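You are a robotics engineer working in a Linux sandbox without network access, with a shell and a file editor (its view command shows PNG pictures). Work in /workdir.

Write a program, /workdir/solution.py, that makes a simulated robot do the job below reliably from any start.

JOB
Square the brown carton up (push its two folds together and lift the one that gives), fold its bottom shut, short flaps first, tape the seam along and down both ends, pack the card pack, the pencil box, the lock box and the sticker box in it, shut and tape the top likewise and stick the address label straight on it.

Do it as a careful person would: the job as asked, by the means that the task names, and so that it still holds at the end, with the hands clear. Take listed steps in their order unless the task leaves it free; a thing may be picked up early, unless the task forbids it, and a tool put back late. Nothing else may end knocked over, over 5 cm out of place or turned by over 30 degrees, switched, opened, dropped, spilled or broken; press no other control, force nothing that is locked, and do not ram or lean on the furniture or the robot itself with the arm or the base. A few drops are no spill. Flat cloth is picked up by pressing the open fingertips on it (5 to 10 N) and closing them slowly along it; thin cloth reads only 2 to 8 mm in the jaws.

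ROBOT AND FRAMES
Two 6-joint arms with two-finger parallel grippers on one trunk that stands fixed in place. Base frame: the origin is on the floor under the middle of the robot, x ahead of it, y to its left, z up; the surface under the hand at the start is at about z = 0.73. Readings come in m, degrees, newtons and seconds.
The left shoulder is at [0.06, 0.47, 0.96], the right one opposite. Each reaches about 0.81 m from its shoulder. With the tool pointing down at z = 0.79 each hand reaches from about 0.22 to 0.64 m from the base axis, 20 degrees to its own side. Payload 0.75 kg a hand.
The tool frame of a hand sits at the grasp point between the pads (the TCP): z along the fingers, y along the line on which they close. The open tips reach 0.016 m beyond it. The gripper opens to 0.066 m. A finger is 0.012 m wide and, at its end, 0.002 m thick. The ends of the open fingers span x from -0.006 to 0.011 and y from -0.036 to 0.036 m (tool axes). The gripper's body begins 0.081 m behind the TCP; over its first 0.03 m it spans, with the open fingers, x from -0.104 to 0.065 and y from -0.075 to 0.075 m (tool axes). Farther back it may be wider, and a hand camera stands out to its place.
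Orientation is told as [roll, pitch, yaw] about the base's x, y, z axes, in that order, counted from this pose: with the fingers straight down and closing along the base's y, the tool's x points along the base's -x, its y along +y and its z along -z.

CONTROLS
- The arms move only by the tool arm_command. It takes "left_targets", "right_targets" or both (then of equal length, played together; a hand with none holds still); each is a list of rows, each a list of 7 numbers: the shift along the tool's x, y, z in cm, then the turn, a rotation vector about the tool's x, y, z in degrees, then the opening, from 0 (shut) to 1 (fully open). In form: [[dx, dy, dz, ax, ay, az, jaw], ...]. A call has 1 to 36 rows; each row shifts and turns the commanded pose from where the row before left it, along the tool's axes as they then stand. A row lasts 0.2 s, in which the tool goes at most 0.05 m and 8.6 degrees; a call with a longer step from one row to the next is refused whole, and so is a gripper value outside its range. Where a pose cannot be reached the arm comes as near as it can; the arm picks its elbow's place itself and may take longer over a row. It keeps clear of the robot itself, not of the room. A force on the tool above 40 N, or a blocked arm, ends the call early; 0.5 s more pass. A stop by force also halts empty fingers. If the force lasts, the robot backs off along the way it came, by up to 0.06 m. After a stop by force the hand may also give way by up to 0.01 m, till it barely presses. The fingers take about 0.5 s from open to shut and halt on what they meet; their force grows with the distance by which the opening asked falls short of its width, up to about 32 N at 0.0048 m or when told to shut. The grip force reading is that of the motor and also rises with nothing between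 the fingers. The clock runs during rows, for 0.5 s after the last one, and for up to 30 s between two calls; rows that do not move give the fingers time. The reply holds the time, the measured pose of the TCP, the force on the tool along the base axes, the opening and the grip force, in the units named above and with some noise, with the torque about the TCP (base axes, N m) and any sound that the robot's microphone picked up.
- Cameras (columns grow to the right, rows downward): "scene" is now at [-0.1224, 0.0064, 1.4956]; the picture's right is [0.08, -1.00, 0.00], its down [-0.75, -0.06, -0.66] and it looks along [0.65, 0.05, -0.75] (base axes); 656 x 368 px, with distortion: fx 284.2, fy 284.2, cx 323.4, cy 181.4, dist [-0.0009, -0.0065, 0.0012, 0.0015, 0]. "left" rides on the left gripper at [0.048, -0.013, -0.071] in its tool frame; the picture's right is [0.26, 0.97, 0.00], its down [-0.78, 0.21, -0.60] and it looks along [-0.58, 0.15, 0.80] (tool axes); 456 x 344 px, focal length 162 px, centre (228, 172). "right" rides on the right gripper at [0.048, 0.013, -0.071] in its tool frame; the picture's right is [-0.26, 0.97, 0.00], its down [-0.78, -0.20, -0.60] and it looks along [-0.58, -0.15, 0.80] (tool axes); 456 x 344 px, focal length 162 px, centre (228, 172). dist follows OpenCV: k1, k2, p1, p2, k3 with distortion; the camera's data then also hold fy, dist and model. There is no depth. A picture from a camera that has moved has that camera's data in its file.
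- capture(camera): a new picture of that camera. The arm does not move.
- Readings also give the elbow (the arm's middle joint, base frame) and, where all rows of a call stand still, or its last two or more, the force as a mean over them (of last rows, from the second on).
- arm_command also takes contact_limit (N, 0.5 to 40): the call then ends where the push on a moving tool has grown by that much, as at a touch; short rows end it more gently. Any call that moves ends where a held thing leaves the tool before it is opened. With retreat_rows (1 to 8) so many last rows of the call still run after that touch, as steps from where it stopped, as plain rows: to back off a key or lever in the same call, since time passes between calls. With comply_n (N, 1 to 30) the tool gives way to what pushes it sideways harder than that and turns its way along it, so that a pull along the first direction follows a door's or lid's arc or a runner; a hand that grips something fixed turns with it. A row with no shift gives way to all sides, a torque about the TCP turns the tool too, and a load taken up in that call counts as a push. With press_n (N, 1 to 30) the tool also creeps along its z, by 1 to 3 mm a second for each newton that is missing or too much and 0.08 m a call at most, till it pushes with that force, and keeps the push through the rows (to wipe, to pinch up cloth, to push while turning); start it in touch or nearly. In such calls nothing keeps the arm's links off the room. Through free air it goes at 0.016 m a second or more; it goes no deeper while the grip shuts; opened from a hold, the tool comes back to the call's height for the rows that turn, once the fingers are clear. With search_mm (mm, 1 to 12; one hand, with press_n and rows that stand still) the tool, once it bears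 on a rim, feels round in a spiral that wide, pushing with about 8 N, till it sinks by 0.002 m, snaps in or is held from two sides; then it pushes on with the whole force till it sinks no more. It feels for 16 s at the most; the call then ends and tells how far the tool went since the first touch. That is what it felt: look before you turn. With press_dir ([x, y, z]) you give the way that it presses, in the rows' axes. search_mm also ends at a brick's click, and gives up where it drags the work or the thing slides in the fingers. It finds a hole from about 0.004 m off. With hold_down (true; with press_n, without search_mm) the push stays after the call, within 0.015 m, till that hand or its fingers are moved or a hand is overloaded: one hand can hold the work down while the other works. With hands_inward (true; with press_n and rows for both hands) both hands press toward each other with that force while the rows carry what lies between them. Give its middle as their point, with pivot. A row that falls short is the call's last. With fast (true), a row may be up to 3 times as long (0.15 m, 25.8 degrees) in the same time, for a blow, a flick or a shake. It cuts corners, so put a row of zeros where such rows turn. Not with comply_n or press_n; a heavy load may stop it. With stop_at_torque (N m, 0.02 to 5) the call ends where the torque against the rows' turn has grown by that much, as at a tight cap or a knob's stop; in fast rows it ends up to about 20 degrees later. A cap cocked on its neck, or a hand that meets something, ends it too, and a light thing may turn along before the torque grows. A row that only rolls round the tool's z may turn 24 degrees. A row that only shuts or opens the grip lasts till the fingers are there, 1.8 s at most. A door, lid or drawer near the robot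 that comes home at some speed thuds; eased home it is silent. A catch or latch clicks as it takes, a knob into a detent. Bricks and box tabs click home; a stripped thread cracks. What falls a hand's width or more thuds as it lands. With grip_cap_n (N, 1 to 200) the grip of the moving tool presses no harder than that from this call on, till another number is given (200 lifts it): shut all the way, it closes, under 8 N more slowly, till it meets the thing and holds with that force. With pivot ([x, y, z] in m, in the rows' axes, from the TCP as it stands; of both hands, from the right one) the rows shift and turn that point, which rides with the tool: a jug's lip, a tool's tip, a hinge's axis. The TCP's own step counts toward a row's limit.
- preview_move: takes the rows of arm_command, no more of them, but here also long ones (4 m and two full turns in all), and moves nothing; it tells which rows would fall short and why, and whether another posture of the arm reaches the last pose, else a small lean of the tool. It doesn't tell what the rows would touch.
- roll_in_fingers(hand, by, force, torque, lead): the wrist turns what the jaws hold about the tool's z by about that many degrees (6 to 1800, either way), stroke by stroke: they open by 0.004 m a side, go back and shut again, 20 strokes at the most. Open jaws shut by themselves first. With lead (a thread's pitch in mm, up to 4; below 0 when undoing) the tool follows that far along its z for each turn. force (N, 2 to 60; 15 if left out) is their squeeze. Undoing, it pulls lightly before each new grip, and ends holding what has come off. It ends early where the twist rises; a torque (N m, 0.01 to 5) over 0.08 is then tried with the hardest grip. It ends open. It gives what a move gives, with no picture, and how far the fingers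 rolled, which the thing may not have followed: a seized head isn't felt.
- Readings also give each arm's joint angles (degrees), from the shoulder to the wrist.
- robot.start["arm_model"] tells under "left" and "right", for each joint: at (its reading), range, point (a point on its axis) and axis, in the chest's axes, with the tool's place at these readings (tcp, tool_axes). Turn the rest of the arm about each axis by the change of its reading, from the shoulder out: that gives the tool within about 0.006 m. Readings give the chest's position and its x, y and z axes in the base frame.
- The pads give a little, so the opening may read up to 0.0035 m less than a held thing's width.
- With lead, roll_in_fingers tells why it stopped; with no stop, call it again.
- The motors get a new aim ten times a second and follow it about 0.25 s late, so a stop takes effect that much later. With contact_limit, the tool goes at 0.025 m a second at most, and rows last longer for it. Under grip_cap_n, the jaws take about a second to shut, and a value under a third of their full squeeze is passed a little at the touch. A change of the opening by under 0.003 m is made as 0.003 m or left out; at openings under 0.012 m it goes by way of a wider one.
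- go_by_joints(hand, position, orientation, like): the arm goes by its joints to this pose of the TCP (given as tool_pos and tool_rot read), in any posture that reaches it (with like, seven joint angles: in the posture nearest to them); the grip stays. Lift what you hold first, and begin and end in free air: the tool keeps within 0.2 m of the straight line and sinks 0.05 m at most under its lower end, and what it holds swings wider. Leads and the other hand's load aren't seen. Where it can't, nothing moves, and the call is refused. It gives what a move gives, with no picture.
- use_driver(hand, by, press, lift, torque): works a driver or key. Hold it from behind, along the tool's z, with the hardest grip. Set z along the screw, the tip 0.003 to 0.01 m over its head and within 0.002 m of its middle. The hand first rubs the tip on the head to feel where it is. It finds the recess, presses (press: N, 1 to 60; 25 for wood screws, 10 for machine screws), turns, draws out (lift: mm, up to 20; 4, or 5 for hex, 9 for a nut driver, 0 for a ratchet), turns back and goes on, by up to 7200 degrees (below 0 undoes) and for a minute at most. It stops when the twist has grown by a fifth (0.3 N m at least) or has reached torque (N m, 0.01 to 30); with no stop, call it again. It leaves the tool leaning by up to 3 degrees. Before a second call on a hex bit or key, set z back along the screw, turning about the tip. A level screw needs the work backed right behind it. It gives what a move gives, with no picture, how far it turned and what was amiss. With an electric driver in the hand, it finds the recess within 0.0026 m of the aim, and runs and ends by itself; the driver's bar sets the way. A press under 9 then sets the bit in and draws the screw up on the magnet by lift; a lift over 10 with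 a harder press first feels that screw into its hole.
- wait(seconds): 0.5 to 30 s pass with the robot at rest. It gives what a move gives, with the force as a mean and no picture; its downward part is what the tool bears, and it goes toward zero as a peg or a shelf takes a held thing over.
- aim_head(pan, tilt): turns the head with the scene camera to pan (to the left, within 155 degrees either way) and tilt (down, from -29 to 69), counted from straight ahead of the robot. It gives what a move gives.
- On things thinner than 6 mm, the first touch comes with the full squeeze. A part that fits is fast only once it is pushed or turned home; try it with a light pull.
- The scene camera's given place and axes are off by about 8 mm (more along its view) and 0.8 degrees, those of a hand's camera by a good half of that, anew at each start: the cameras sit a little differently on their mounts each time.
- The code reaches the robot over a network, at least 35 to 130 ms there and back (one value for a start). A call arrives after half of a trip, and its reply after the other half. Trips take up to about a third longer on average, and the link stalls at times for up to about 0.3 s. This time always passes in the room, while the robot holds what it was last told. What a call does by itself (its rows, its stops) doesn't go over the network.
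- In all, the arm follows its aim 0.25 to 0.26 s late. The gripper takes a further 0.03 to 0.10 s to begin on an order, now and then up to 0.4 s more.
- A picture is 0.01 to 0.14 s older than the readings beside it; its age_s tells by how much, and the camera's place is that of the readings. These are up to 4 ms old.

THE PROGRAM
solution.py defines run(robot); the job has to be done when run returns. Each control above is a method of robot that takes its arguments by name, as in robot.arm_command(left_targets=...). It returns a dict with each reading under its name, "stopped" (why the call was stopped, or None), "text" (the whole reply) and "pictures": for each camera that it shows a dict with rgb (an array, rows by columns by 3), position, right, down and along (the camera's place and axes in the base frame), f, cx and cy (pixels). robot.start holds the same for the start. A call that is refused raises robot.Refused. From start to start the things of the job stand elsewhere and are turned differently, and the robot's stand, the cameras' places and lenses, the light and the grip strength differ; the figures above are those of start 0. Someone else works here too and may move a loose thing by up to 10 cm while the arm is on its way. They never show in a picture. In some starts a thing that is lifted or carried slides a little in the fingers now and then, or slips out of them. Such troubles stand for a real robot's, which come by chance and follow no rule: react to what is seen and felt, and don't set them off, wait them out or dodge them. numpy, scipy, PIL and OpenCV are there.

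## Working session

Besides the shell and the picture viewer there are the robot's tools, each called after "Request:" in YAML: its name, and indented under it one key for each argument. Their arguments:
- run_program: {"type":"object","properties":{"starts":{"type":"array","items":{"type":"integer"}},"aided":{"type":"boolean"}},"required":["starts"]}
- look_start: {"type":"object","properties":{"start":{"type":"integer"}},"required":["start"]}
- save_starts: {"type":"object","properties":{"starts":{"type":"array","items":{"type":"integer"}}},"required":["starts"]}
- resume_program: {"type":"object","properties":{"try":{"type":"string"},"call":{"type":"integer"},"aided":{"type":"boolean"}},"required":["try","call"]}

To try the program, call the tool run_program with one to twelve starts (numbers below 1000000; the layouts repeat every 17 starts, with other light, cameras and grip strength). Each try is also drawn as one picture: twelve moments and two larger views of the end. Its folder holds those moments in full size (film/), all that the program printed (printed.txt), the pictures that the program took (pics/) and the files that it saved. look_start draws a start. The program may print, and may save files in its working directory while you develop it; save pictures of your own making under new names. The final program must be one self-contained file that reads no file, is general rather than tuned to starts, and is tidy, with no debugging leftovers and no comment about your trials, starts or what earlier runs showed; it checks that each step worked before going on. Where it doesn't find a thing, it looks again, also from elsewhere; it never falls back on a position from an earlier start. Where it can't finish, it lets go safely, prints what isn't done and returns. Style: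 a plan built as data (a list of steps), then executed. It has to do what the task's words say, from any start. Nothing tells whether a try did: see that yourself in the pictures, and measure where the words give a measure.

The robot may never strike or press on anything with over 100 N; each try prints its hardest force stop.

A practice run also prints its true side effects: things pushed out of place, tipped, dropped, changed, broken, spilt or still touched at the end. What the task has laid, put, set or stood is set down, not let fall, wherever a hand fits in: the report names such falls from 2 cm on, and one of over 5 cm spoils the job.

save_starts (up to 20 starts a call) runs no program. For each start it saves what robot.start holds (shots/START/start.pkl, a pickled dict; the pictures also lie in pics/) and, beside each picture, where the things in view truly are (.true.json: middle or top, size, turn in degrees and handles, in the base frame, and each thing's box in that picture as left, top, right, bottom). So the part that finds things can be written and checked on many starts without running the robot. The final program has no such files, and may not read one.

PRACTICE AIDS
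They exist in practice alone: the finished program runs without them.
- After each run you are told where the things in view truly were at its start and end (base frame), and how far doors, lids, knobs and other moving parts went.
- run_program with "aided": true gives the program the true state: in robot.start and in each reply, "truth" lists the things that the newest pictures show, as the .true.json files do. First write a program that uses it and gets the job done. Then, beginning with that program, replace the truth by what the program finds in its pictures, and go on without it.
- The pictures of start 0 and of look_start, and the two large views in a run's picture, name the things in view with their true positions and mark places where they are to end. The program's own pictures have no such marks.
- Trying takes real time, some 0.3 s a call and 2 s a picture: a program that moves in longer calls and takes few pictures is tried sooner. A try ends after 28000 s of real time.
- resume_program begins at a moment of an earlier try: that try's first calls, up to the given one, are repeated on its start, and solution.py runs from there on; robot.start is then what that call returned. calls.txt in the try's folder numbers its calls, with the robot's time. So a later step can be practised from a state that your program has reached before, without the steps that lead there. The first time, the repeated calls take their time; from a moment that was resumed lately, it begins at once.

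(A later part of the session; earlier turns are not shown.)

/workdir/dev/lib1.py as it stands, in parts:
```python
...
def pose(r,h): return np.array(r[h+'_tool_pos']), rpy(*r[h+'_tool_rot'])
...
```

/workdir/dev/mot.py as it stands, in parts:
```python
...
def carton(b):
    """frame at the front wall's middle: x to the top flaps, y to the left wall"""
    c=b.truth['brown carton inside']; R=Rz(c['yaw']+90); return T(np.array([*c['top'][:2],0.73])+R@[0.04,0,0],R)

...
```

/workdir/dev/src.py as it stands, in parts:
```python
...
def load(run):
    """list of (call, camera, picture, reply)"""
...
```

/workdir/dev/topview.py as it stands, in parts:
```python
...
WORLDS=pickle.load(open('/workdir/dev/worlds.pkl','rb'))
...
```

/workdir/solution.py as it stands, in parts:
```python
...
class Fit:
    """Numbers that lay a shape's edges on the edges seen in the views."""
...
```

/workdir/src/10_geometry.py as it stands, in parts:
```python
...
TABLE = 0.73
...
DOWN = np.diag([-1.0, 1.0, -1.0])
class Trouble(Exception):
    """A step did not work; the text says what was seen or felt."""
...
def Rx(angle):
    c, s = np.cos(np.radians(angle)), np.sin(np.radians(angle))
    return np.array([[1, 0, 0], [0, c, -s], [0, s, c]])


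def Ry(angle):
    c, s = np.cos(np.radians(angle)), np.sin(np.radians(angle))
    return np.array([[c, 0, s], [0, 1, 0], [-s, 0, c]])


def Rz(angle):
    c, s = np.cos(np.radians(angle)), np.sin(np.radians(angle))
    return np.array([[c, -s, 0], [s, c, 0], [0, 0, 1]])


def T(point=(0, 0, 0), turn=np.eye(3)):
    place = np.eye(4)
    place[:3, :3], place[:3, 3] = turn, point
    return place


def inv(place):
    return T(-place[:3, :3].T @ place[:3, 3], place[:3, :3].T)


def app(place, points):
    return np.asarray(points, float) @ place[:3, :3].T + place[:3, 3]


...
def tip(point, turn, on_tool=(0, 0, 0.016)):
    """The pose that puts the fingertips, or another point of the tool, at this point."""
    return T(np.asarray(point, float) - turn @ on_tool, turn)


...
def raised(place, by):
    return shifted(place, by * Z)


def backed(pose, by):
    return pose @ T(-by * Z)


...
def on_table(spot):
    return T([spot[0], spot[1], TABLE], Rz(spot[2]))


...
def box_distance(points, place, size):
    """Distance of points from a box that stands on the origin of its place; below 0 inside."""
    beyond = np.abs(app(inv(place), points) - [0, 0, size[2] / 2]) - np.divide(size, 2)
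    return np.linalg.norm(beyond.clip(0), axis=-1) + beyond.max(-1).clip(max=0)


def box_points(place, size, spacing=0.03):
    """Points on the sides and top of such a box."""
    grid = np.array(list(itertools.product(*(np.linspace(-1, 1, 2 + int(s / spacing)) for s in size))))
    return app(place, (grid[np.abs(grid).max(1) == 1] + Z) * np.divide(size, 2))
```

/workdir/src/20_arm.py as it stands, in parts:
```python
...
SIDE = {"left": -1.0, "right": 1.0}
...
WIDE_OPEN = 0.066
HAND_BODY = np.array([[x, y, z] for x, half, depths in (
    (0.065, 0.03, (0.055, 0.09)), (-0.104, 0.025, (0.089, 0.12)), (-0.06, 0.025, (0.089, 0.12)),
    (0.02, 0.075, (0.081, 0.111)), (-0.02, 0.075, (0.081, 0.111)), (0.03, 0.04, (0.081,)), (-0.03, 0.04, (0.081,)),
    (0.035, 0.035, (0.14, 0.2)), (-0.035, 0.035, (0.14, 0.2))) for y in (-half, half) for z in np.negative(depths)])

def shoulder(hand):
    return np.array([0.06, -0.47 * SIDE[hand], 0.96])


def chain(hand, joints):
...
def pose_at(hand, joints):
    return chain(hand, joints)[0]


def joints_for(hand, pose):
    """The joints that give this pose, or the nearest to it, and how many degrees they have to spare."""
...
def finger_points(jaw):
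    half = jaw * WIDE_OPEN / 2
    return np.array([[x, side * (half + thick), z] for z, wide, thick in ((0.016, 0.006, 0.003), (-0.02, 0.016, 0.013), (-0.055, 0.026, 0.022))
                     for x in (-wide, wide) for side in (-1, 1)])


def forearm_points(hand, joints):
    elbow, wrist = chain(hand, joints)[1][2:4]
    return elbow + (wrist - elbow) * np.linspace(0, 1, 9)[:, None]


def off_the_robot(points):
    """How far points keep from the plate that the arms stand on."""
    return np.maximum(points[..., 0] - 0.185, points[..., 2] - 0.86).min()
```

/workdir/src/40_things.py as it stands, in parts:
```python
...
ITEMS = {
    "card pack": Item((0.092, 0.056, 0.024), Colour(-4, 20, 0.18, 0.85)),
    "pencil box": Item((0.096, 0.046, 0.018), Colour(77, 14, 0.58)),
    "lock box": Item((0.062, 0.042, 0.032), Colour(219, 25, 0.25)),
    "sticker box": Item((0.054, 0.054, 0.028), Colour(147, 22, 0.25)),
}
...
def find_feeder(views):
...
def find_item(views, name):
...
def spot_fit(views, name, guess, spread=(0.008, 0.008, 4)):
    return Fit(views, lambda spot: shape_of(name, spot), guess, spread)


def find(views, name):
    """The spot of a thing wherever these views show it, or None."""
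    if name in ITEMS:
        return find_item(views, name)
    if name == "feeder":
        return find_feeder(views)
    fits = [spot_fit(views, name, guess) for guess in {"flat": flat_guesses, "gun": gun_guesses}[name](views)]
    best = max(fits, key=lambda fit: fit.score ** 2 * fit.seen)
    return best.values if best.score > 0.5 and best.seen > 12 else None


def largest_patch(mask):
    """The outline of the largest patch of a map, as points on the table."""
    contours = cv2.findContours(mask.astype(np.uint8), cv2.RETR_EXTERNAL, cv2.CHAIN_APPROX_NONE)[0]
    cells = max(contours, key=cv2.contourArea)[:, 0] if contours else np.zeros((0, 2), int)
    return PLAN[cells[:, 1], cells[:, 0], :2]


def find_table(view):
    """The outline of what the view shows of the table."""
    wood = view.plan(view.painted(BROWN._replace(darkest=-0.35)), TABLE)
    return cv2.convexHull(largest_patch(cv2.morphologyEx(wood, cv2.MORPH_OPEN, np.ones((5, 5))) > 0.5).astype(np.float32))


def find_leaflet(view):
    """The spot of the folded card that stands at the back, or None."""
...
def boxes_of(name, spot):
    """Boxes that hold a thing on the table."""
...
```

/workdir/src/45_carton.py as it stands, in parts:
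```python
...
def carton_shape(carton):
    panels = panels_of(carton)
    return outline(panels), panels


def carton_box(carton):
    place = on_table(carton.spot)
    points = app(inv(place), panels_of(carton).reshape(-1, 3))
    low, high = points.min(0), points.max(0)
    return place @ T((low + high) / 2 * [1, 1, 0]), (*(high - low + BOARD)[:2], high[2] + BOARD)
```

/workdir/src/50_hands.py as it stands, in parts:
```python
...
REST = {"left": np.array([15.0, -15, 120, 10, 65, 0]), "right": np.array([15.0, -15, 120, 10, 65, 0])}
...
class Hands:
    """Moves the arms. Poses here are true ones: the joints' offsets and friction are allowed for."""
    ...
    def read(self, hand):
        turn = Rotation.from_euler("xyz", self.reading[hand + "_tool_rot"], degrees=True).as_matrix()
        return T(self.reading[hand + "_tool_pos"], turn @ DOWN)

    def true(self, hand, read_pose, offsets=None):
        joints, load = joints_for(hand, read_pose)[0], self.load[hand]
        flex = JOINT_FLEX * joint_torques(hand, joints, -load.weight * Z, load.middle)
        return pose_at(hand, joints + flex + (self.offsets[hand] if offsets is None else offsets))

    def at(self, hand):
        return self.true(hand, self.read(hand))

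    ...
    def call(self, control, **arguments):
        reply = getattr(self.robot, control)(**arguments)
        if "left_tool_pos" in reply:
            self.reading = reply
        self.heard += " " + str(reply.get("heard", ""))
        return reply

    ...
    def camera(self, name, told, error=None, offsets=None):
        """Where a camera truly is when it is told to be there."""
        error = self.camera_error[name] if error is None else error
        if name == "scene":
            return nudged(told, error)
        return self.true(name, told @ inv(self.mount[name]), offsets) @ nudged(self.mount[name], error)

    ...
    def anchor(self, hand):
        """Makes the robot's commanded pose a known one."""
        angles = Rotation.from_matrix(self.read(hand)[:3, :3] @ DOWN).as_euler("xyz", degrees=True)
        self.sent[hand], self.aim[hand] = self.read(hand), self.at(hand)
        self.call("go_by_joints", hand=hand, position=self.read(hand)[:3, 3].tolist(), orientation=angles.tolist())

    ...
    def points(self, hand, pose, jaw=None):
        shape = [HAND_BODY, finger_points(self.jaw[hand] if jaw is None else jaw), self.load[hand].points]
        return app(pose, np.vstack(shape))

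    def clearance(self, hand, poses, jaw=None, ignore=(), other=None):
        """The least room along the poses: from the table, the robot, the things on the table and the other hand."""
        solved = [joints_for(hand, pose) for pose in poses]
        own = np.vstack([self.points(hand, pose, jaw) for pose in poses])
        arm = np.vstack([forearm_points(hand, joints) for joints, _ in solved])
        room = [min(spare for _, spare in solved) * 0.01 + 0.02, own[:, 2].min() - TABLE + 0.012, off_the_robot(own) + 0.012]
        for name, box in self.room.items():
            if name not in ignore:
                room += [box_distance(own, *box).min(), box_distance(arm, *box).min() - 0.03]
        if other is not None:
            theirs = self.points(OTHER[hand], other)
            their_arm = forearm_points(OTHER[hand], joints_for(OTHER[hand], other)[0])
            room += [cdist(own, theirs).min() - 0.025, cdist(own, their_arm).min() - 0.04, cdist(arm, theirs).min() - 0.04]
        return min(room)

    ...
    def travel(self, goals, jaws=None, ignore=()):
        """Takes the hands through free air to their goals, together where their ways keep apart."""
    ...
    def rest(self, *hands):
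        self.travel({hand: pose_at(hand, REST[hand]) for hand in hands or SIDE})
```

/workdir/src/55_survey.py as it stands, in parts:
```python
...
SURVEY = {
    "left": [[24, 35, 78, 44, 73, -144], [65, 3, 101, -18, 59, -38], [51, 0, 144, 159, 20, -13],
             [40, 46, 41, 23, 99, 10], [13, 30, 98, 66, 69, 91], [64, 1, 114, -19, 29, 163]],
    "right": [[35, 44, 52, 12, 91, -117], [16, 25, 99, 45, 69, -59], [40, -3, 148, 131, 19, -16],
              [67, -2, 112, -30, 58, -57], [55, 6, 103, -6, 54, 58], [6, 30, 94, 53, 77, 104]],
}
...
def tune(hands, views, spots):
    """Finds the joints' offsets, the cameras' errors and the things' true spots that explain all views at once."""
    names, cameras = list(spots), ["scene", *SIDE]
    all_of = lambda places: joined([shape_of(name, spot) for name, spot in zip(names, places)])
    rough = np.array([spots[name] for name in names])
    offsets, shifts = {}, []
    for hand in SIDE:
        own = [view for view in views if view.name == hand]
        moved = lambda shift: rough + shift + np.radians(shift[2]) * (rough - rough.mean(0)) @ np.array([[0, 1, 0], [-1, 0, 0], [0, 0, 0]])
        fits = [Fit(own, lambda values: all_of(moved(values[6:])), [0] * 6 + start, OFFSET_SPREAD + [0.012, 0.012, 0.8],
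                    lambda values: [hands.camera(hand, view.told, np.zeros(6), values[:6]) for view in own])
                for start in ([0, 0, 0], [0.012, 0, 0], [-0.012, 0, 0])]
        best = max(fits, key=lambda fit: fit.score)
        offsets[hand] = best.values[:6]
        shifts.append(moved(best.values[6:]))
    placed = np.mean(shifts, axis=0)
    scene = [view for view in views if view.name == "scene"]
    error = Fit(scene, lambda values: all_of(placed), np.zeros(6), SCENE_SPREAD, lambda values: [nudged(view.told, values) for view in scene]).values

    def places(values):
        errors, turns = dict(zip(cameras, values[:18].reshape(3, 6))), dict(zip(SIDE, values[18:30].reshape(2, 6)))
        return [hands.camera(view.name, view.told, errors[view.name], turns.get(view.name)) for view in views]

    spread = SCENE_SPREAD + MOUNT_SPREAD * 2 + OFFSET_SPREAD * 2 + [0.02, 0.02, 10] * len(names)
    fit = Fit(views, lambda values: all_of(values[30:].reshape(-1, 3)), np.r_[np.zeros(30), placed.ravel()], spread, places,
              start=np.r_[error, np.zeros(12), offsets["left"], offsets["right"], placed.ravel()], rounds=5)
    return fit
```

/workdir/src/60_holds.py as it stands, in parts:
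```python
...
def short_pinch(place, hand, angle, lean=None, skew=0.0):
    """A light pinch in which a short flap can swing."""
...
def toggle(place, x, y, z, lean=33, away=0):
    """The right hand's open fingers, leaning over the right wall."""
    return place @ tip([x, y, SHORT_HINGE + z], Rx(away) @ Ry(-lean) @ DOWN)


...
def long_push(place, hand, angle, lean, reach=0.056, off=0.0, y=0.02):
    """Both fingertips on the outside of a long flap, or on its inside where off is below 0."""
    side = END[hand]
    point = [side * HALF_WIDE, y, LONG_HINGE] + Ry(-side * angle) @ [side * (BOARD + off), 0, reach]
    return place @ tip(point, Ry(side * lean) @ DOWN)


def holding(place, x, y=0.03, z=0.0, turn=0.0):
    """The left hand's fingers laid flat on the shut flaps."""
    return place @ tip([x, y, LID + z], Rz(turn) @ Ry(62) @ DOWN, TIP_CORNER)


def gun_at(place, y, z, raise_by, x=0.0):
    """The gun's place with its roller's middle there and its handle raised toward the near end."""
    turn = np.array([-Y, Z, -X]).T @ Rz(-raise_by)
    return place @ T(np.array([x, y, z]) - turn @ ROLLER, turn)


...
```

```bash
cd /workdir; python3 - <<'EOF'
import re
p='src/20_arm.py'; s=open(p).read()
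a=s.index('HAND_BODY = '); b=s.index('\n\n\ndef shoulder')
s=s[:a]+'''HAND_BODY = np.array([[x, y, -depth] for x, half, depths in (
    (0.065, 0.03, (0.055, 0.09)), (0.04, 0.03, (0.055,)), (-0.104, 0.025, (0.089, 0.12)), (-0.082, 0.025, (0.089,)),
    (-0.06, 0.025, (0.089, 0.12)), (0.02, 0.075, (0.081, 0.111)), (-0.02, 0.075, (0.081, 0.111)), (0.03, 0.04, (0.081,)),
    (-0.03, 0.04, (0.081,)), (0.035, 0.035, (0.14, 0.17, 0.2)), (-0.035, 0.035, (0.14, 0.17, 0.2)))
    for y in (-half, 0, half) for depth in depths])'''+s[b:]
s=s.replace('''    return np.array([[x, side * (half + thick), z] for z, wide, thick in ((0.016, 0.006, 0.003), (-0.02, 0.016, 0.013), (-0.055, 0.026, 0.022))
                     for x in (-wide, wide) for side in (-1, 1)])
''','''    return np.array([[x * (0.006 + 0.28 * back), side * (half + 0.003 + 0.27 * back), 0.016 - back]
                     for back in np.linspace(0, 0.072, 5) for x in (-1, 1) for side in (-1, 1)])


def hand_points(pose, jaw):
    return app(pose, np.vstack([HAND_BODY, finger_points(jaw)]))
''')
open(p,'w').write(s)

p='src/50_hands.py'; s=open(p).read()
s=s.replace('''        shape = [HAND_BODY, finger_points(self.jaw[hand] if jaw is None else jaw), self.load[hand].points]
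        return app(pose, np.vstack(shape))
''','''        return np.vstack([hand_points(pose, self.jaw[hand] if jaw is None else jaw), app(pose, self.load[hand].points)])

    def spare(self, hand, pose):
        """How many degrees the joints keep from their ends."""
        joints, spare = joints_for(hand, pose)
        return min(spare + 4, joints_for(hand, pose_at(hand, joints - self.offsets[hand]))[1])
''')
s=s.replace('''        solved = [joints_for(hand, pose) for pose in poses]
        own = np.vstack([self.points(hand, pose, jaw) for pose in poses])
        arm = np.vstack([forearm_points(hand, joints) for joints, _ in solved])
        room = [min(spare for _, spare in solved) * 0.01 + 0.02, own[:, 2].min() - TABLE + 0.012, off_the_robot(own) + 0.012]
        for name, box in self.room.items():
            if name not in ignore:
''','''        own = np.vstack([self.points(hand, pose, jaw) for pose in poses])
        arm = np.vstack([forearm_points(hand, joints_for(hand, pose)[0]) for pose in poses])
        room = [min(self.spare(hand, pose) for pose in poses) * 0.006, own[:, 2].min() - TABLE + 0.012, off_the_robot(own) + 0.012]
        for name, boxes in self.room.items():
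            for box in boxes if name not in ignore else ():
''')
open(p,'w').write(s)

p='src/55_survey.py'; s=open(p).read()
s=s.replace('''    """Finds the joints' offsets, the cameras' errors and the things' true spots that explain all views at once."""''','''    """Sets the joints' offsets and the cameras' errors, and gives the things' true spots, that explain all views at once."""''')
s=s.replace('''    return fit
''','''    if fit.score < 0.55:
        raise Trouble("the pictures of the three cameras do not agree")
    hands.camera_error = dict(zip(cameras, fit.values[:18].reshape(3, 6)))
    hands.offsets = dict(zip(SIDE, fit.values[18:30].reshape(2, 6)))
    hands.aim = {hand: hands.at(hand) for hand in SIDE}
    for view in views:
        view.place = hands.camera(view.name, view.told)
    return dict(zip(names, fit.values[30:].reshape(-1, 3)))
''')
open(p,'w').write(s)

p='src/40_things.py'; s=open(p).read()
a=s.index('def find(views, name):'); b=s.index('def largest_patch')
s=s[:a]+'''def find(views, name, last=None):
    """The spot of a thing wherever these views show it, or None; where it last was is looked at too."""
    if name == "feeder":
        return find_feeder(views)
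    if name in ITEMS:
        spot = find_item(views, name)
        return spot if spot is None or len(views) == 1 else spot_fit(views, name, spot, (0.004, 0.004, 4)).values
    guesses = {"flat": flat_guesses, "gun": gun_guesses}[name](views) + ([] if last is None else [last])
    best = max((spot_fit(views, name, guess) for guess in guesses), key=lambda fit: fit.score ** 2 * fit.seen)
    return best.values if best.score > 0.5 and best.seen > 12 else None


'''+s[b:]
open(p,'w').write(s)
EOF
cat > src/65_job.py <<'EOF'
# ---------------------------------------------------------------- what is known of the table

THINGS = ("flat", "gun", "feeder", *ITEMS)
UNSEEN = {"things": [(on_table([0.45, 0, 0]), (0.56, 1.4, 0.08))], "leaflet": [(on_table([0.7, -0.2, 0]), (0.22, 0.6, 0.3))]}
Sketch = namedtuple("Sketch", "poses points")  # what a step takes up, round the origin of its spot


def sketch(poses, points=()):
    """From (hand, pose, jaw) and further arrays of points."""
    return Sketch([pose[:2] for pose in poses], np.vstack([hand_points(*pose[1:]) for pose in poses] + list(points)))


class Job:
    def __init__(self, robot):
        self.hands = Hands(robot)
        self.hands.room = dict(UNSEEN)
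        self.spots, self.packed, self.chosen = {}, {}, {}
        self.table = self.carton = None

    def note(self, name, spot):
        """Takes down where a thing lies; None when it has left the table."""
        if spot is None:
            self.spots.pop(name, None)
            self.hands.room.pop(name, None)
        else:
            self.spots[name], self.hands.room[name] = np.array(spot, float), boxes_of(name, spot)

    def note_carton(self, carton=None, **changes):
        self.carton = (carton or self.carton)._replace(**changes)
        self.hands.room["carton"] = [carton_box(self.carton)]

    def outlooks(self, *free):
        """Sets of views: from where the cameras are, then with the free hands at other places."""
        yield [self.hands.view(name) for name in ("scene", *free)]
        for k in (None, 1, 3, 5):
            try:
                self.hands.travel({hand: pose_at(hand, REST[hand] if k is None else SURVEY[hand][k]) for hand in free})
            except Trouble:
                continue
            yield [self.hands.view(name) for name in ("scene", *free)]

    def look_for(self, name, *free):
        for views in self.outlooks(*free):
            spot = find(views, name, self.spots.get(name))
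            if spot is not None:
                self.note(name, spot)
                return spot
        raise Trouble(f"the {name} is nowhere to be seen")

    def see_carton(self, *cameras, shift=0.01, skew=1.0, flaps=3.0):
        """Fits the carton to new pictures; the numbers tell how sure its last state is. False if it isn't there."""
        views = [self.hands.view(name) for name in ("scene", *cameras)]
        state = lambda values: self.carton._replace(spot=values[:3], skew=values[3], flaps=tuple(values[4:]))
        fit = Fit(views, lambda values: carton_shape(state(values)), [*self.carton.spot, self.carton.skew, *self.carton.flaps],
                  [shift, shift, shift * 400, skew, *np.broadcast_to(flaps, 4)])
        if fit.score < 0.4 or fit.seen < 20:
            return False
        self.note_carton(state(fit.values))
        return True

    def on_top(self, points):
        """How far points keep inside the table's edge."""
        return min(cv2.pointPolygonTest(self.table, (float(x), float(y)), True) for x, y in np.asarray(points)[:, :2])

    def room_at(self, drawn, spot):
        """The room that a sketch laid at a spot leaves to each thing and to the robot's own limits."""
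        place = on_table(spot)
        points = app(place, drawn.points)
        room = {name: min(box_distance(points, *box).min() for box in self.hands.room[name]) for name in self.spots if name != "flat"}
        room["reach"] = 0.003 * min(self.hands.spare(hand, place @ pose) for hand, pose in drawn.poses)
        room["robot"] = min(off_the_robot(hand_points(place @ pose, 1)) for _, pose in drawn.poses) + 0.012
        return room

    def merit(self, drawn, spot):
        """Up to 2 cm of room counts; a box that has to be moved aside costs a little."""
        room = self.room_at(drawn, spot)
        fixed = np.minimum([value for name, value in room.items() if name not in ITEMS], 0.02)
        return fixed.min() + 0.1 * fixed.sum() - 0.0015 * sum(room.get(name, 1) < 0.012 for name in ITEMS)

    def best_spot(self, drawn, xs, ys, turns, cost=lambda spot: 0):
        return max(map(np.array, itertools.product(xs, ys, turns)), key=lambda spot: self.merit(drawn, spot) - cost(spot))


def survey(job):
    """Finds all things, and tunes the arms and cameras to them."""
    hands = job.hands
    hands.call("aim_head", pan=-6, tilt=50)
    for hand in SIDE:
        hands.anchor(hand)
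    hands.rest()
    views = [hands.view("scene")]
    for stations in zip(*SURVEY.values()):
        hands.travel({hand: pose_at(hand, joints) for hand, joints in zip(SIDE, stations)})
        views += [hands.view(hand) for hand in SIDE]
    spots = {name: spot for name in THINGS for spot in [find(views[:1], name)] if spot is not None}
    spots = tune(hands, views, spots)
    job.table = find_table(views[0])
    spots.update(feeder=find(views[:1], "feeder"), leaflet=find_leaflet(views[0]))
    for name in THINGS:
        if spots.get(name) is None:
            spots[name] = job.look_for(name, *SIDE)
    hands.room = {"leaflet": UNSEEN["leaflet"]} if spots["leaflet"] is None else {}
    for name, spot in spots.items():
        job.note(name, spot)


EOF
cat > dev/plan0.py <<'EOF'
exec(open('/workdir/dev/topview.py').read())
class R0: start=pickle.load(open('/workdir/shots/0/start.pkl','rb'))
def job_of(k):
    j=Job(R0); j.hands.room={}; sp,j.table=WORLDS[k]
    for n,v in sp.items(): j.note(n,v)
    return j
fr=lambda r:' '.join(f'{n[:4]} {v*1000:.0f}' for n,v in r.items() if v<.02)
EOF
python3 - <<'EOF'
import json
for t in json.load(open('/workdir/shots/0/pics/000_scene.true.json'))['things']: print({k:v for k,v in t.items() if k!='box'})
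EOF
```

```text
{'name': 'card pack', 'centre': [0.397, 0.423, 0.742], 'size': [0.092, 0.056, 0.024], 'yaw': -14.0, 'tilt': 0, 'foot_top_z': [0.73, 0.754]}
{'name': 'brown carton inside', 'top': [0.407, 0.0, 0.808], 'size': [0.198, 0.138], 'yaw': -134.0}
{'name': 'pencil box', 'centre': [0.278, 0.277, 0.739], 'size': [0.096, 0.046, 0.018], 'yaw': 106.0, 'tilt': 0, 'foot_top_z': [0.73, 0.748]}
{'name': 'lock box', 'centre': [0.389, 0.323, 0.746], 'size': [0.062, 0.042, 0.032], 'yaw': -43.0, 'tilt': 0, 'foot_top_z': [0.73, 0.762]}
{'name': 'sticker box', 'centre': [0.323, 0.151, 0.744], 'size': [0.054, 0.054, 0.028], 'yaw': -155.0, 'tilt': 0, 'foot_top_z': [0.73, 0.758]}
{'name': 'address label', 'centre': [0.429, 0.184, 0.806], 'size': [0.076, 0.06, 0.0], 'yaw': -79.0, 'tilt': 0, 'foot_top_z': [0.805, 0.806]}
{'name': 'brown carton front bottom flap', 'centre': [0.375, 0.031, 0.732], 'handles': [[0.377, 0.076, 0.732]], 'moves': 'turns', 'axis': [0.69, 0.72, 0.0], 'pivot': [0.403, 0.004, 0.732], 'now': 0.0, 'shut_open': [90.0, 0.0]}
{'name': 'brown carton left bottom flap', 'centre': [0.399, 0.05, 0.738], 'handles': [[0.361, 0.053, 0.739]], 'moves': 'turns', 'axis': [-0.69, -0.72, 0.03], 'pivot': [0.427, 0.024, 0.738], 'now': 0.0, 'shut_open': [90.0, 0.0]}
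{'name': 'brown carton back bottom flap', 'centre': [0.272, -0.078, 0.741], 'handles': [[0.227, -0.082, 0.741]], 'moves': 'turns', 'axis': [-0.69, -0.72, 0.0], 'pivot': [0.3, -0.104, 0.741], 'now': 0.0, 'shut_open': [90.0, 0.0]}
{'name': 'brown carton left wall', 'centre': [0.457, -0.005, 0.738], 'moves': 'turns', 'axis': [-0.72, 0.69, 0.0], 'pivot': [0.405, -0.06, 0.739], 'now': 2.0, 'shut_open': [90.0, 0.0]}
{'name': 'brown carton back wall', 'centre': [0.333, -0.136, 0.741], 'moves': 'turns', 'axis': [-0.72, 0.69, 0.0], 'pivot': [0.26, -0.212, 0.739], 'now': 178.0, 'shut_open': [90.0, 0.0]}
{'name': 'brown carton left top flap', 'centre': [0.515, -0.06, 0.738], 'handles': [[0.536, -0.081, 0.738]], 'moves': 'turns', 'axis': [0.69, 0.72, -0.03], 'pivot': [0.487, -0.034, 0.738], 'now': 0.0, 'shut_open': [90.0, 0.0]}
{'name': 'brown carton front top flap', 'centre': [0.497, -0.085, 0.732], 'handles': [[0.518, -0.105, 0.732]], 'moves': 'turns', 'axis': [-0.69, -0.72, 0.0], 'pivot': [0.469, -0.058, 0.732], 'now': 0.0, 'shut_open': [90.0, 0.0]}
{'name': 'brown carton back top flap', 'centre': [0.393, -0.193, 0.741], 'handles': [[0.415, -0.214, 0.741]], 'moves': 'turns', 'axis': [0.69, 0.72, 0.0], 'pivot': [0.366, -0.167, 0.741], 'now': 0.0, 'shut_open': [90.0, 0.0]}
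{'name': 'label feeder', 'centre': [0.481, 0.194, 0.767], 'size': [0.12, 0.118, 0.075], 'yaw': -79.0, 'tilt': 0, 'foot_top_z': [0.73, 0.805]}
{'name': 'carton leaflet', 'centre': [0.728, -0.15, 0.863], 'size': [0.42, 0.193, 0.265], 'yaw': -93.0, 'tilt': 0, 'foot_top_z': [0.73, 0.995]}
```

```bash
cd /workdir; cat > dev/plan1.py <<'EOF'
exec(open('/workdir/dev/plan0.py').read())
GUN_POINTS=np.vstack([box_points(raised(b[0],-TABLE-GUN_HEIGHT),b[1]) for b in boxes_of('gun',[0,0,0])])
def tube_points(c): return app(inv(on_table([0,0,0])),box_points(*carton_box(c)))
def side_pinch(place, angle, back=0.0,pitch=18,y=.095):
    hold = T([BOARD / 2, y, 0.05], Rz(-90) @ Ry(pitch-90) @ DOWN @ Rz(180))
    return place @ T([HALF_WIDE, 0, LONG_HINGE], Ry(-angle)) @ backed(hold,back)
def parts(hh,pitch=18):
    M=T(hh*Z); K={}
    K['short']=[(h,short_pinch(M,h,a),1) for h in SIDE for a in(0,60,115)]
    K['toggle']=[('right',toggle(M,.045,y,z),1) for y,z in((-.02,.09),(0,-.02))]
    K['side']=[('left',side_pinch(M,a,b,pitch),.7) for a in((0,40,80) if hh>.1 else(-35,0,40,80)) for b in(0,.03)]
    K['push']=[('right',long_push(M,'right',a,33),.7) for a in((0,90) if hh>.1 else (-35,0,90))]
    K['hold']=[('left',holding(M,x,z=z),.7) for x,z in((-.018,0),(.045,0))]
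    g=lambda *a:('right',gun_at(M,*a)@GUN_HANGING,.33)
    K['far']=[g(-.135,.07,82),g(-.12,.0,82),g(-.12,.055,80)]
    K['top']=[g(-.09,.06,60),g(0,.06,55),g(.1,.06,50)]
    K['near']=[g(.121,.045,30),g(.121,.01,30)]
    return {k:sketch(v,[app(p@inv(GUN_HANGING),GUN_POINTS) for _,p,_ in v] if k in('far','top','near') else []) for k,v in K.items()}
def union(ks): return Sketch(sum((k.poses for k in ks),[]),np.vstack([k.points for k in ks]))
if __name__=='__main__':
  for hh,pitch in((ON_FLAPS,18),(ON_BOTTOM,35)):
    P=parts(hh,pitch); U=union(list(P.values())+[sketch([],[tube_points(Carton([0,0,0],0,OPEN,hh))])])
    for k in (0,1,2,3,6,7,9,11,13,15):
        j=job_of(k); t=time.time(); s=j.best_spot(U,np.arange(.37,.44,.015),np.arange(-.14,-.03,.02),[45,50,55,60])
        print(k,s,fr(j.room_at(U,s)),'||',' | '.join(f"{n} {fr({a:b for a,b in j.room_at(v,s).items() if a not in ITEMS and b<.01})}" for n,v in P.items() if min(b for a,b in j.room_at(v,s).items() if a not in ITEMS)<.01),f'{time.time()-t:.0f}s')
EOF
python3 dev/plan1.py
```

```text
0 [ 0.385 -0.06  45.   ]  ||  1s
1 [ 0.4  -0.08 50.  ] card 14 ||  1s
2 [ 0.385 -0.06  45.   ] penc 0 stic -0 ||  1s
3 [ 0.4  -0.08 50.  ] stic 13 ||  1s
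6 [ 0.385 -0.06  45.   ] stic -0 ||  1s
7 [ 0.385 -0.06  45.   ] card 0 penc 0 ||  1s
9 [ 0.4  -0.08 50.  ]  ||  1s
11 [ 0.385 -0.06  45.   ]  ||  1s
13 [ 0.385 -0.06  45.   ] card 0 penc 0 ||  1s
15 [ 0.385 -0.06  45.   ] card 0 penc 0 lock 0 ||  1s
0 [ 0.415 -0.1   55.   ] reac -2 robo -29 || side robo -29 | hold reac -2 1s
1 [ 0.4  -0.04 50.  ] card 0 lock 17 reac 16 robo -29 || side robo -29 1s
2 [ 0.4  -0.04 50.  ] penc 0 stic 0 feed 12 reac 16 robo -29 || side robo -29 1s
3 [ 0.415 -0.1   55.   ] feed -2 leaf 16 reac -2 robo -29 || side robo -29 | hold feed -2 reac -2 1s
6 [ 0.4  -0.04 50.  ] penc 0 stic 0 reac 16 robo -29 || side robo -29 1s
7 [ 0.4  -0.04 50.  ] card 0 penc 0 reac 16 robo -29 || side robo -29 1s
9 [ 0.415 -0.08  55.   ] feed -2 reac -3 robo -29 || short reac -3 | side robo -29 | hold feed -2 1s
11 [ 0.4  -0.04 50.  ] feed 15 reac 16 robo -29 || side robo -29 1s
13 [ 0.4  -0.04 50.  ] card 0 penc 0 feed 11 reac 16 robo -29 || side robo -29 1s
15 [ 0.4  -0.04 45.  ] card 0 penc 0 lock 0 feed 10 reac 8 robo -29 || side robo -29 | far reac 8 1s
```

```bash
cd /workdir; sed -i "s/side_pinch(M,a,b,pitch)/side_pinch(M,a,b,np.interp(a,[0,80],[15,pitch]))/; s/((ON_FLAPS,18),(ON_BOTTOM,35))/((ON_BOTTOM,0),(ON_BOTTOM,-15))/; s/for k in (0,1,2,3,6,7,9,11,13,15)/for k in (0,1,2,3,4,7,9,10,11,13,15,16)/; s/np.arange(.37,.44,.015),np.arange(-.14,-.03,.02),\[45,50,55,60\]/np.arange(.37,.44,.01),np.arange(-.14,-.01,.015),[40,45,50,55,60]/" dev/plan1.py; python3 dev/plan1.py
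```

```text
0 [ 0.41 -0.05 45.  ] stic 18 feed 2 reac -3 robo -3 || short reac 3 | side robo -3 | hold feed 2 reac -3 | far reac 9 3s
1 [ 0.41  -0.035 45.   ] card 0 lock -4 reac 7 robo -3 || side reac 7 robo -3 | hold reac 8 3s
2 [ 0.41  -0.035 45.   ] penc 0 stic 0 feed 3 reac 7 robo -3 || side reac 7 robo -3 | hold feed 3 reac 8 4s
3 [ 0.41  -0.035 45.   ] card 13 lock 18 stic 1 feed -14 reac 7 robo -3 || side reac 7 robo -3 | hold feed -14 reac 8 3s
4 [ 0.41  -0.035 45.   ] card 4 penc 0 feed -12 reac 7 robo -3 || side reac 7 robo -3 | hold feed -12 reac 8 4s
7 [ 0.41  -0.035 45.   ] card 0 penc 0 lock 16 reac 7 robo -3 || side reac 7 robo -3 | hold reac 8 4s
9 [ 0.38  -0.065 40.   ] penc 14 feed -4 reac -12 robo -13 || side reac -0 robo -13 | hold feed -4 reac -12 | far reac 5 | near reac 9 3s
10 [ 0.41  -0.035 45.   ] card 0 feed -2 reac 7 robo -3 || side reac 7 robo -3 | hold feed -2 reac 8 3s
11 [ 0.41  -0.035 45.   ] stic 0 feed 4 reac 7 robo -3 || side reac 7 robo -3 | hold feed 4 reac 8 4s
13 [ 0.41  -0.035 45.   ] card 0 penc 0 lock 17 feed 2 reac 7 robo -3 || side reac 7 robo -3 | hold feed 2 reac 8 3s
15 [ 0.41  -0.035 45.   ] card 0 penc 0 lock 0 feed 0 reac 7 robo -3 || side reac 7 robo -3 | hold reac 8 3s
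16 [ 0.41  -0.035 45.   ] card 11 feed -2 reac 7 robo -3 || side reac 7 robo -3 | hold feed -2 reac 8 3s
0 [ 0.37  -0.065 40.   ] stic 11 reac 1 robo 15 || side reac 5 | hold reac 1 | far reac 6 | near reac 8 3s
1 [ 0.4   -0.035 45.   ] card 0 lock -0 reac 8 robo 15 || side reac 8 | far reac 9 3s
2 [ 0.39  -0.035 45.   ] card 15 penc 0 stic 0 feed 11 reac 3 robo 15 || side reac 3 | far reac 8 3s
3 [ 0.37  -0.065 40.   ] card 6 stic 0 feed -2 reac 1 robo 15 || side reac 5 | hold feed -2 reac 1 | far reac 6 | near reac 8 3s
4 [ 0.39  -0.035 45.   ] card -2 penc 0 feed -2 reac 3 robo 15 || side reac 3 | hold feed -2 | far reac 8 3s
7 [ 0.4   -0.035 45.   ] card 0 penc 0 lock 7 reac 8 robo 15 || side reac 8 | far reac 9 3s
9 [ 0.37  -0.065 40.   ] penc 11 feed -2 reac 1 robo 15 || side reac 5 | hold feed -2 reac 1 | far reac 6 | near reac 8 3s
10 [ 0.37  -0.065 40.   ] feed 10 reac 1 robo 15 || side reac 5 | hold reac 1 | far reac 6 | near reac 8 3s
11 [ 0.4   -0.035 45.   ] stic -1 feed 11 reac 8 robo 15 || side reac 8 | far reac 9 3s
13 [ 0.4   -0.035 45.   ] card 0 penc 0 lock 8 feed 6 reac 8 robo 15 || side reac 8 | hold feed 6 | far reac 9 3s
15 [ 0.4   -0.035 45.   ] card 0 penc 0 lock 0 feed 6 reac 8 robo 15 || side reac 8 | far reac 9 3s
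16 [ 0.4   -0.035 45.   ] card 8 feed -2 reac 8 robo 15 || side reac 8 | hold feed -2 | far reac 9 3s
```

```bash
cd /workdir; cat > /tmp/a.py <<'EOF'
exec(open('/workdir/dev/plan1.py').read().split("if __name__")[0])
for spot in([.385,-.06,45],[.39,-.08,50]):
  for hh in (ON_BOTTOM,):
    M=raised(on_table(spot),hh); print(spot)
    def show(n,h,P):
        q,m=joints_for(h,P); pts=hand_points(P,.7); print(f'  {n:22}',q.round(0),round(m),round(off_the_robot(pts)*1000),'low',round((pts[:,2].min()-TABLE)*1000))
    for a,p in((-35,15),(-35,25),(0,15),(40,0),(40,10),(80,-15),(80,-5),(70,-5)):
        for b in(0,.03): show(f'side {a} {p} {b}','left',side_pinch(M,a,b,p))
    for t in(0,15,30):
        for x in(-.018,.045): show(f'hold {t} {x}','left',holding(M,x,.05,turn=t))
    for a in((-.135,.07,82),(-.12,0,82),(-.12,0,70),(-.09,.06,60),(.1,.06,50),(.121,.045,30),(.121,.01,30),(.121,.01,20)): show(f'gun {a}','right',gun_at(M,*a)@GUN_HANGING)
EOF
python3 /tmp/a.py
```

```text
[0.385, -0.06, 45]
  side -35 15 0          [ 47.  31. 127. 172.  56.  39.] 3 51 low 57
  side -35 15 0.03       [ 46.  28. 134. 171.  59.  39.] 4 46 low 63
  side -35 25 0          [ 43.  27. 125. 157.  44.  49.] 18 67 low 74
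  side -35 25 0.03       [ 42.  23. 131. 156.  45.  49.] 19 53 low 84
  side 0 15 0            [  57.   28.  126. -165.   50.   -7.] 10 33 low 68
  side 0 15 0.03         [  58.   24.  133. -164.   52.   -7.] 11 33 low 75
  side 40 0 0            [  63.   40.  123. -161.   74.  -45.] 14 9 low 39
  side 40 0 0.03         [  65.   38.  129. -160.   78.  -44.] 15 -1 low 39
  side 40 10 0           [  66.   36.  122. -149.   63.  -52.] 26 2 low 52
  side 40 10 0.03        [  69.   33.  128. -147.   66.  -51.] 28 -14 low 56
  side 80 -15 0          [ 57.  47. 121. 177.  80. -80.] -2 16 low 23
  side 80 -15 0.03       [ 57.  46. 127. 177.  86. -80.] -2 1 low 22
  side 80 -5 0           [  63.   46.  121. -166.   78.  -83.] 9 -8 low 27
  side 80 -5 0.03        [  64.   45.  127. -165.   83.  -82.] 10 -28 low 26
  side 70 -5 0           [  63.   45.  121. -167.   78.  -73.] 8 -10 low 33
  side 70 -5 0.03        [  64.   44.  127. -165.   83.  -72.] 10 -29 low 32
  hold 0 -0.018          [42. 58. 58. 64. 80. 65.] 12 129 low 61
  hold 0 0.045           [36. 60. 55. 61. 86. 64.] 10 174 low 61
  hold 15 -0.018         [43. 49. 78. 73. 64. 61.] 21 124 low 61
  hold 15 0.045          [36. 50. 76. 69. 70. 60.] 20 168 low 61
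  hold 30 -0.018         [45. 42. 92. 88. 50. 54.] 28 98 low 61
  hold 30 0.045          [37. 43. 91. 82. 56. 55.] 27 143 low 61
  gun (-0.135, 0.07, 82) [ 35.   4. 103.   8.  20. -19.] 14 198 low 291
  gun (-0.12, 0, 82)     [ 38.   9. 111.   7.   7. -17.] 1 159 low 221
  gun (-0.12, 0, 70)     [ 48.  10. 113. -74.  15.  60.] 9 132 low 212
  gun (-0.09, 0.06, 60)  [ 61.   8. 106. -67.  33.  49.] 27 143 low 259
  gun (0.1, 0.06, 50)    [ 88.  32.  75. -66.  65.  49.] 38 112 low 242
  gun (0.121, 0.045, 30) [ 95.  54.  51. -74.  80.  37.] 16 38 low 168
  gun (0.121, 0.01, 30)  [ 95.  57.  52. -75.  79.  41.] 13 3 low 133
  gun (0.121, 0.01, 20)  [ 97.  70.  37. -79.  85.  32.] 0 -36 low 94
[0.39, -0.08, 50]
  side -35 15 0          [  53.   32.  125. -175.   55.   34.] 0 40 low 57
  side -35 15 0.03       [  54.   28.  132. -174.   58.   34.] 1 32 low 63
  side -35 25 0          [ 50.  28. 124. 172.  42.  42.] 3 54 low 74
  side -35 25 0.03       [ 49.  23. 130. 172.  43.  42.] 3 38 low 84
  side 0 15 0            [  63.   30.  122. -151.   49.  -14.] 24 26 low 68
  side 0 15 0.03         [  65.   26.  128. -149.   52.  -14.] 26 26 low 75
  side 40 0 0            [  68.   42.  117. -150.   71.  -50.] 25 5 low 39
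  side 40 0 0.03         [  70.   40.  123. -149.   75.  -49.] 26 -18 low 39
  side 40 10 0           [  71.   38.  115. -137.   62.  -58.] 32 -12 low 52
  side 40 10 0.03        [  74.   35.  121. -135.   65.  -57.] 35 -14 low 56
  side 80 -15 0          [  63.   48.  116. -172.   77.  -82.] 3 2 low 23
  side 80 -15 0.03       [  63.   47.  122. -171.   82.  -82.] 4 -16 low 22
  side 80 -5 0           [  68.   48.  115. -156.   74.  -87.] 19 -21 low 27
  side 80 -5 0.03        [  70.   46.  121. -154.   79.  -86.] 21 -42 low 26
  side 70 -5 0           [  68.   47.  115. -156.   75.  -77.] 19 -23 low 33
  side 70 -5 0.03        [  70.   45.  121. -154.   79.  -76.] 21 -44 low 32
  hold 0 -0.018          [44. 59. 57. 66. 75. 69.] 11 132 low 61
  hold 0 0.045           [38. 58. 57. 64. 80. 66.] 12 172 low 61
  hold 15 -0.018         [45. 49. 77. 76. 59. 63.] 21 118 low 61
  hold 15 0.045          [38. 49. 77. 73. 64. 61.] 21 159 low 61
  hold 30 -0.018         [48. 43. 90. 92. 44. 56.] 27 94 low 61
  hold 30 0.045          [40. 42. 92. 88. 50. 55.] 28 135 low 61
  gun (-0.135, 0.07, 82) [ 31.   5. 102.  27.  23. -43.] 17 206 low 291
  gun (-0.12, 0, 82)     [ 33.  10. 110.  48.  12. -64.] 6 173 low 221
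  gun (-0.12, 0, 70)     [ 43.   9. 114. -68.   7.  48.] 1 137 low 212
  gun (-0.09, 0.06, 60)  [ 56.   5. 111. -68.  25.  45.] 19 148 low 259
  gun (0.1, 0.06, 50)    [ 88.  23.  90. -70.  58.  53.] 47 112 low 242
  gun (0.121, 0.045, 30) [ 97.  43.  74. -77.  74.  48.] 27 38 low 168
  gun (0.121, 0.01, 30)  [ 97.  46.  75. -79.  73.  52.] 24 3 low 133
  gun (0.121, 0.01, 20)  [ 99.  55.  66. -82.  80.  46.] 15 -36 low 94
```

```bash
cd /workdir; cat > /tmp/a.py <<'EOF'
exec(open('/workdir/dev/plan1.py').read().split("if __name__")[0])
def flap_pinch(place,k,angle,along=0,tilt=0,lean=None,flip=False):
    reach=.054
    lean = np.interp(angle, [-40,0, 45, 90, 115], [35,6, 24, 42, 44]) if lean is None else lean
    across = np.radians(angle + lean)
    gap = (BOARD * np.cos(across) + (FLAP - reach) * np.sin(across)) * np.clip((100 - angle - lean) / 25, 0, 1)
    H=T(turn=Rz(90*k-90))@T([along,(HALF_WIDE,HALF_LONG)[k%2],(LONG_HINGE,SHORT_HINGE)[k%2]])
    P=place@H@tip(Rx(angle)@[0,BOARD,reach],Rx(-lean)@Ry(tilt)@DOWN,(0,gap/2,.016))
    return P@T(turn=Rz(180*flip))
def hold(place,y,turn,pitch): return place @ tip([0, y, LID], Rz(turn) @ Ry(90-pitch) @ DOWN, TIP_CORNER)
for spot in([.39,-.08,50],[.39,-.11,55]):
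  for hh in (ON_FLAPS,ON_BOTTOM):
    M=raised(on_table(spot),hh); print(spot,hh)
    def show(n,h,P,other=None):
        q,m=joints_for(h,P); pts=hand_points(P,.7); print(f'  {n:26}',q.round(0),round(m),round(off_the_robot(pts)*1000),'low',round((pts[:,2].min()-TABLE)*1000),'' if other is None else round(cdist(hand_points(P,.2),hand_points(other,1)).min()*1000))
    tg=toggle(M,.045,0,-.02); show('toggle','right',tg)
    for tilt,flip in((-25,0),(-25,1),(-40,1)):
        for a in (0,40,90) if hh>.1 else (-35,0,40,90): show(f'long {a} {tilt} {flip}','left',flap_pinch(M,0,a,-.07,tilt,flip=flip),tg)
    for a in (-35,0,90): show(f'rlong {a}','right',flap_pinch(M,2,a,-.02,0,flip=0))
    for t,p in((45,35),(70,35),(90,35),(70,50)): show(f'hold {t} {p}','left',hold(M,.07,t,p))
    show('far','right',gun_at(M,-.12,0,82)@GUN_HANGING)
EOF
python3 /tmp/a.py
```

```text
[0.39, -0.08, 50] 0.122
  toggle                     [50. 25. 96.  0. 26. -1.] 20 121 low 141 
  long 0 -25 0               [54. 22. 81. -1. 51. 16.] 45 132 low 217 41
  long 40 -25 0              [53. 22. 85. 20. 45.  7.] 39 120 low 204 10
  long 90 -25 0              [ 47.  27.  93.  59.  40. -24.] 34 98 low 153 17
  long 0 -25 1               [  54.   22.   81.   -1.   51. -164.] 11 141 low 217 16
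  long 40 -25 1              [  53.   22.   85.   20.   45. -173.] 2 124 low 204 10
  long 90 -25 1              [ 47.  27.  93.  59.  40. 156.] 19 81 low 153 17
  long 0 -40 1               [  56.   15.   97.  -13.   28. -152.] 22 104 low 216 41
  long 40 -40 1              [  56.   17.   99.   16.   20. -169.] 6 89 low 203 11
  long 90 -40 1              [ 51.  23. 106.  92.  22. 126.] 16 58 low 152 24
  rlong -35                  [ 46.  -6. 124.   4.  31. -97.] 25 106 low 197 
  rlong 0                    [ 47.  12.  92.   0.  70. -93.] 56 134 low 220 
  rlong 90                   [  46.   10.  118.   13.   11. -106.] 5 101 low 155 
  hold 45 35                 [ 52.  25. 101.  83.  27.  78.] 21 85 low 151 
  hold 70 35                 [  62.   22.  107. -156.    4.  -23.] -2 46 low 151 
  hold 90 35                 [ 70.  24. 102. -85.  24. -77.] 18 26 low 151 
  hold 70 50                 [  62.   24.   94.   -3.   22. -176.] -1 58 low 171 
  far                        [ 33.   4. 103.  23.  23. -38.] 17 205 low 294 
[0.39, -0.08, 50] 0.049
  toggle                     [50. 33. 98.  1. 16. -1.] 10 113 low 68 
  long -35 -25 0             [ 40.  28.  95.  48.  39. -27.] 33 148 low 122 67
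  long 0 -25 0               [54. 27. 89. -1. 39. 16.] 33 106 low 144 41
  long 40 -25 0              [53. 28. 91. 25. 34.  0.] 28 92 low 131 10
  long 90 -25 0              [ 47.  35.  96.  71.  35. -39.] 29 98 low 80 17
  long -35 -25 1             [ 40.  28.  95.  48.  39. 153.] 22 117 low 122 60
  long 0 -25 1               [  54.   27.   89.   -1.   39. -164.] 11 81 low 144 16
  long 40 -25 1              [  53.   28.   91.   25.   34. -180.] -5 70 low 131 10
  long 90 -25 1              [ 47.  35.  96.  71.  35. 141.] 29 69 low 80 17
  long -35 -40 1             [ 42.  24. 108.  84.  22. 120.] 16 92 low 121 70
  long 0 -40 1               [  56.   22.  103.  -22.   16. -143.] 10 59 low 143 41
  long 40 -40 1              [ 56.  24. 104.  36.  10. 170.] 4 49 low 130 11
  long 90 -40 1              [ 51.  32. 107. 117.  25.  99.] 19 41 low 79 24
  rlong -35                  [  46.    2.  131.    8.   16. -102.] 10 62 low 124 
  rlong 0                    [ 47.  17. 100.   0.  57. -93.] 51 108 low 147 
  rlong 90                   [ 46.  20. 121. 140.   4. 127.] -2 57 low 82 
  hold 45 35                 [ 52.  34. 103. 103.  27.  54.] 21 67 low 78 
  hold 70 35                 [  62.   31.  108. -174.   15.   -5.] 1 30 low 78 
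  hold 90 35                 [  70.   33.  104. -108.   25.  -52.] 19 7 low 78 
  hold 70 50                 [  62.   31.   97.   -6.   11. -173.] 2 48 low 98 
  far                        [ 33.  10. 110.  48.  12. -64.] 6 173 low 221 
[0.39, -0.11, 55] 0.122
  toggle                     [ 46.  21. 102.  11.  25. -18.] 19 120 low 141 
  long 0 -25 0               [58. 26. 75. -6. 54. 27.] 44 129 low 217 41
  long 40 -25 0              [57. 26. 78. 13. 44. 20.] 38 118 low 204 10
  long 90 -25 0              [ 52.  29.  90.  56.  34. -14.] 28 89 low 153 17
  long 0 -25 1               [  58.   26.   75.   -6.   54. -153.] 22 136 low 217 16
  long 40 -25 1              [  57.   26.   78.   13.   44. -160.] 15 124 low 204 10
  long 90 -25 1              [ 52.  29.  90.  56.  34. 166.] 9 76 low 153 17
  long 0 -40 1               [  61.   20.   91.  -23.   33. -137.] 27 103 low 216 41
  long 40 -40 1              [  61.   21.   93.   -3.   22. -144.] 16 89 low 203 11
  long 90 -40 1              [ 56.  26. 101.  94.  14. 131.] 8 52 low 152 24
  rlong -35                  [  37.   -9.  127.   17.   33. -119.] 27 106 low 197 
  rlong 0                    [  43.    9.   97.    1.   69. -103.] 57 142 low 220 
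  rlong 90                   [  40.    7.  122.   45.   14. -145.] 8 103 low 155 
  hold 45 35                 [57. 28. 96. 80. 19. 86.] 13 85 low 151 
  hold 70 35                 [ 66.  27.  98. -86.   9. -87.] 3 39 low 151 
  hold 90 35                 [ 73.  31.  91. -74.  32. -85.] 26 21 low 151 
  hold 70 50                 [  66.   29.   85.  -15.   27. -159.] 16 58 low 171 
  far                        [ 28.   4. 103.  38.  28. -58.] 22 209 low 294 
[0.39, -0.11, 55] 0.049
  toggle                     [ 46.  30. 104.  20.  14. -27.] 8 118 low 68 
  long -35 -25 0             [ 45.  28.  94.  46.  33. -17.] 27 131 low 122 67
  long 0 -25 0               [58. 30. 82. -7. 42. 29.] 36 93 low 144 41
  long 40 -25 0              [57. 31. 85. 16. 33. 16.] 27 86 low 131 10
  long 90 -25 0              [ 52.  37.  92.  71.  29. -32.] 23 88 low 80 17
  long -35 -25 1             [ 45.  28.  94.  46.  33. 163.] 12 97 low 122 60
  long 0 -25 1               [  58.   30.   82.   -7.   42. -151.] 24 73 low 144 16
  long 40 -25 1              [  57.   31.   85.   16.   33. -164.] 11 64 low 131 10
  long 90 -25 1              [ 52.  37.  92.  71.  29. 148.] 23 55 low 80 17
  long -35 -40 1             [ 48.  25. 107.  86.  14. 125.] 8 72 low 121 70
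  long 0 -40 1               [  61.   26.   96.  -33.   22. -125.] 16 57 low 143 41
  long 40 -40 1              [  61.   28.   97.   -7.   10. -140.] 4 36 low 130 11
  long 90 -40 1              [ 56.  35. 103. 128.  18.  95.] 12 27 low 79 24
  rlong -35                  [  37.    0.  134.   30.   18. -134.] 12 77 low 124 
  rlong 0                    [  43.   14.  104.    2.   56. -103.] 50 113 low 147 
  rlong 90                   [ 40.  18. 125. 111.  10. 148.] 4 61 low 82 
  hold 45 35                 [ 57.  36.  98. 109.  20.  56.] 14 54 low 78 
  hold 70 35                 [  66.   35.  100. -136.   13.  -37.] 7 29 low 78 
  hold 90 35                 [ 73.  39.  93. -90.  31. -66.] 25 -4 low 78 
  hold 70 50                 [  66.   36.   88.  -23.   17. -150.] 11 34 low 98 
  far                        [ 28.  10. 111.  62.  19. -84.] 13 182 low 221 
```

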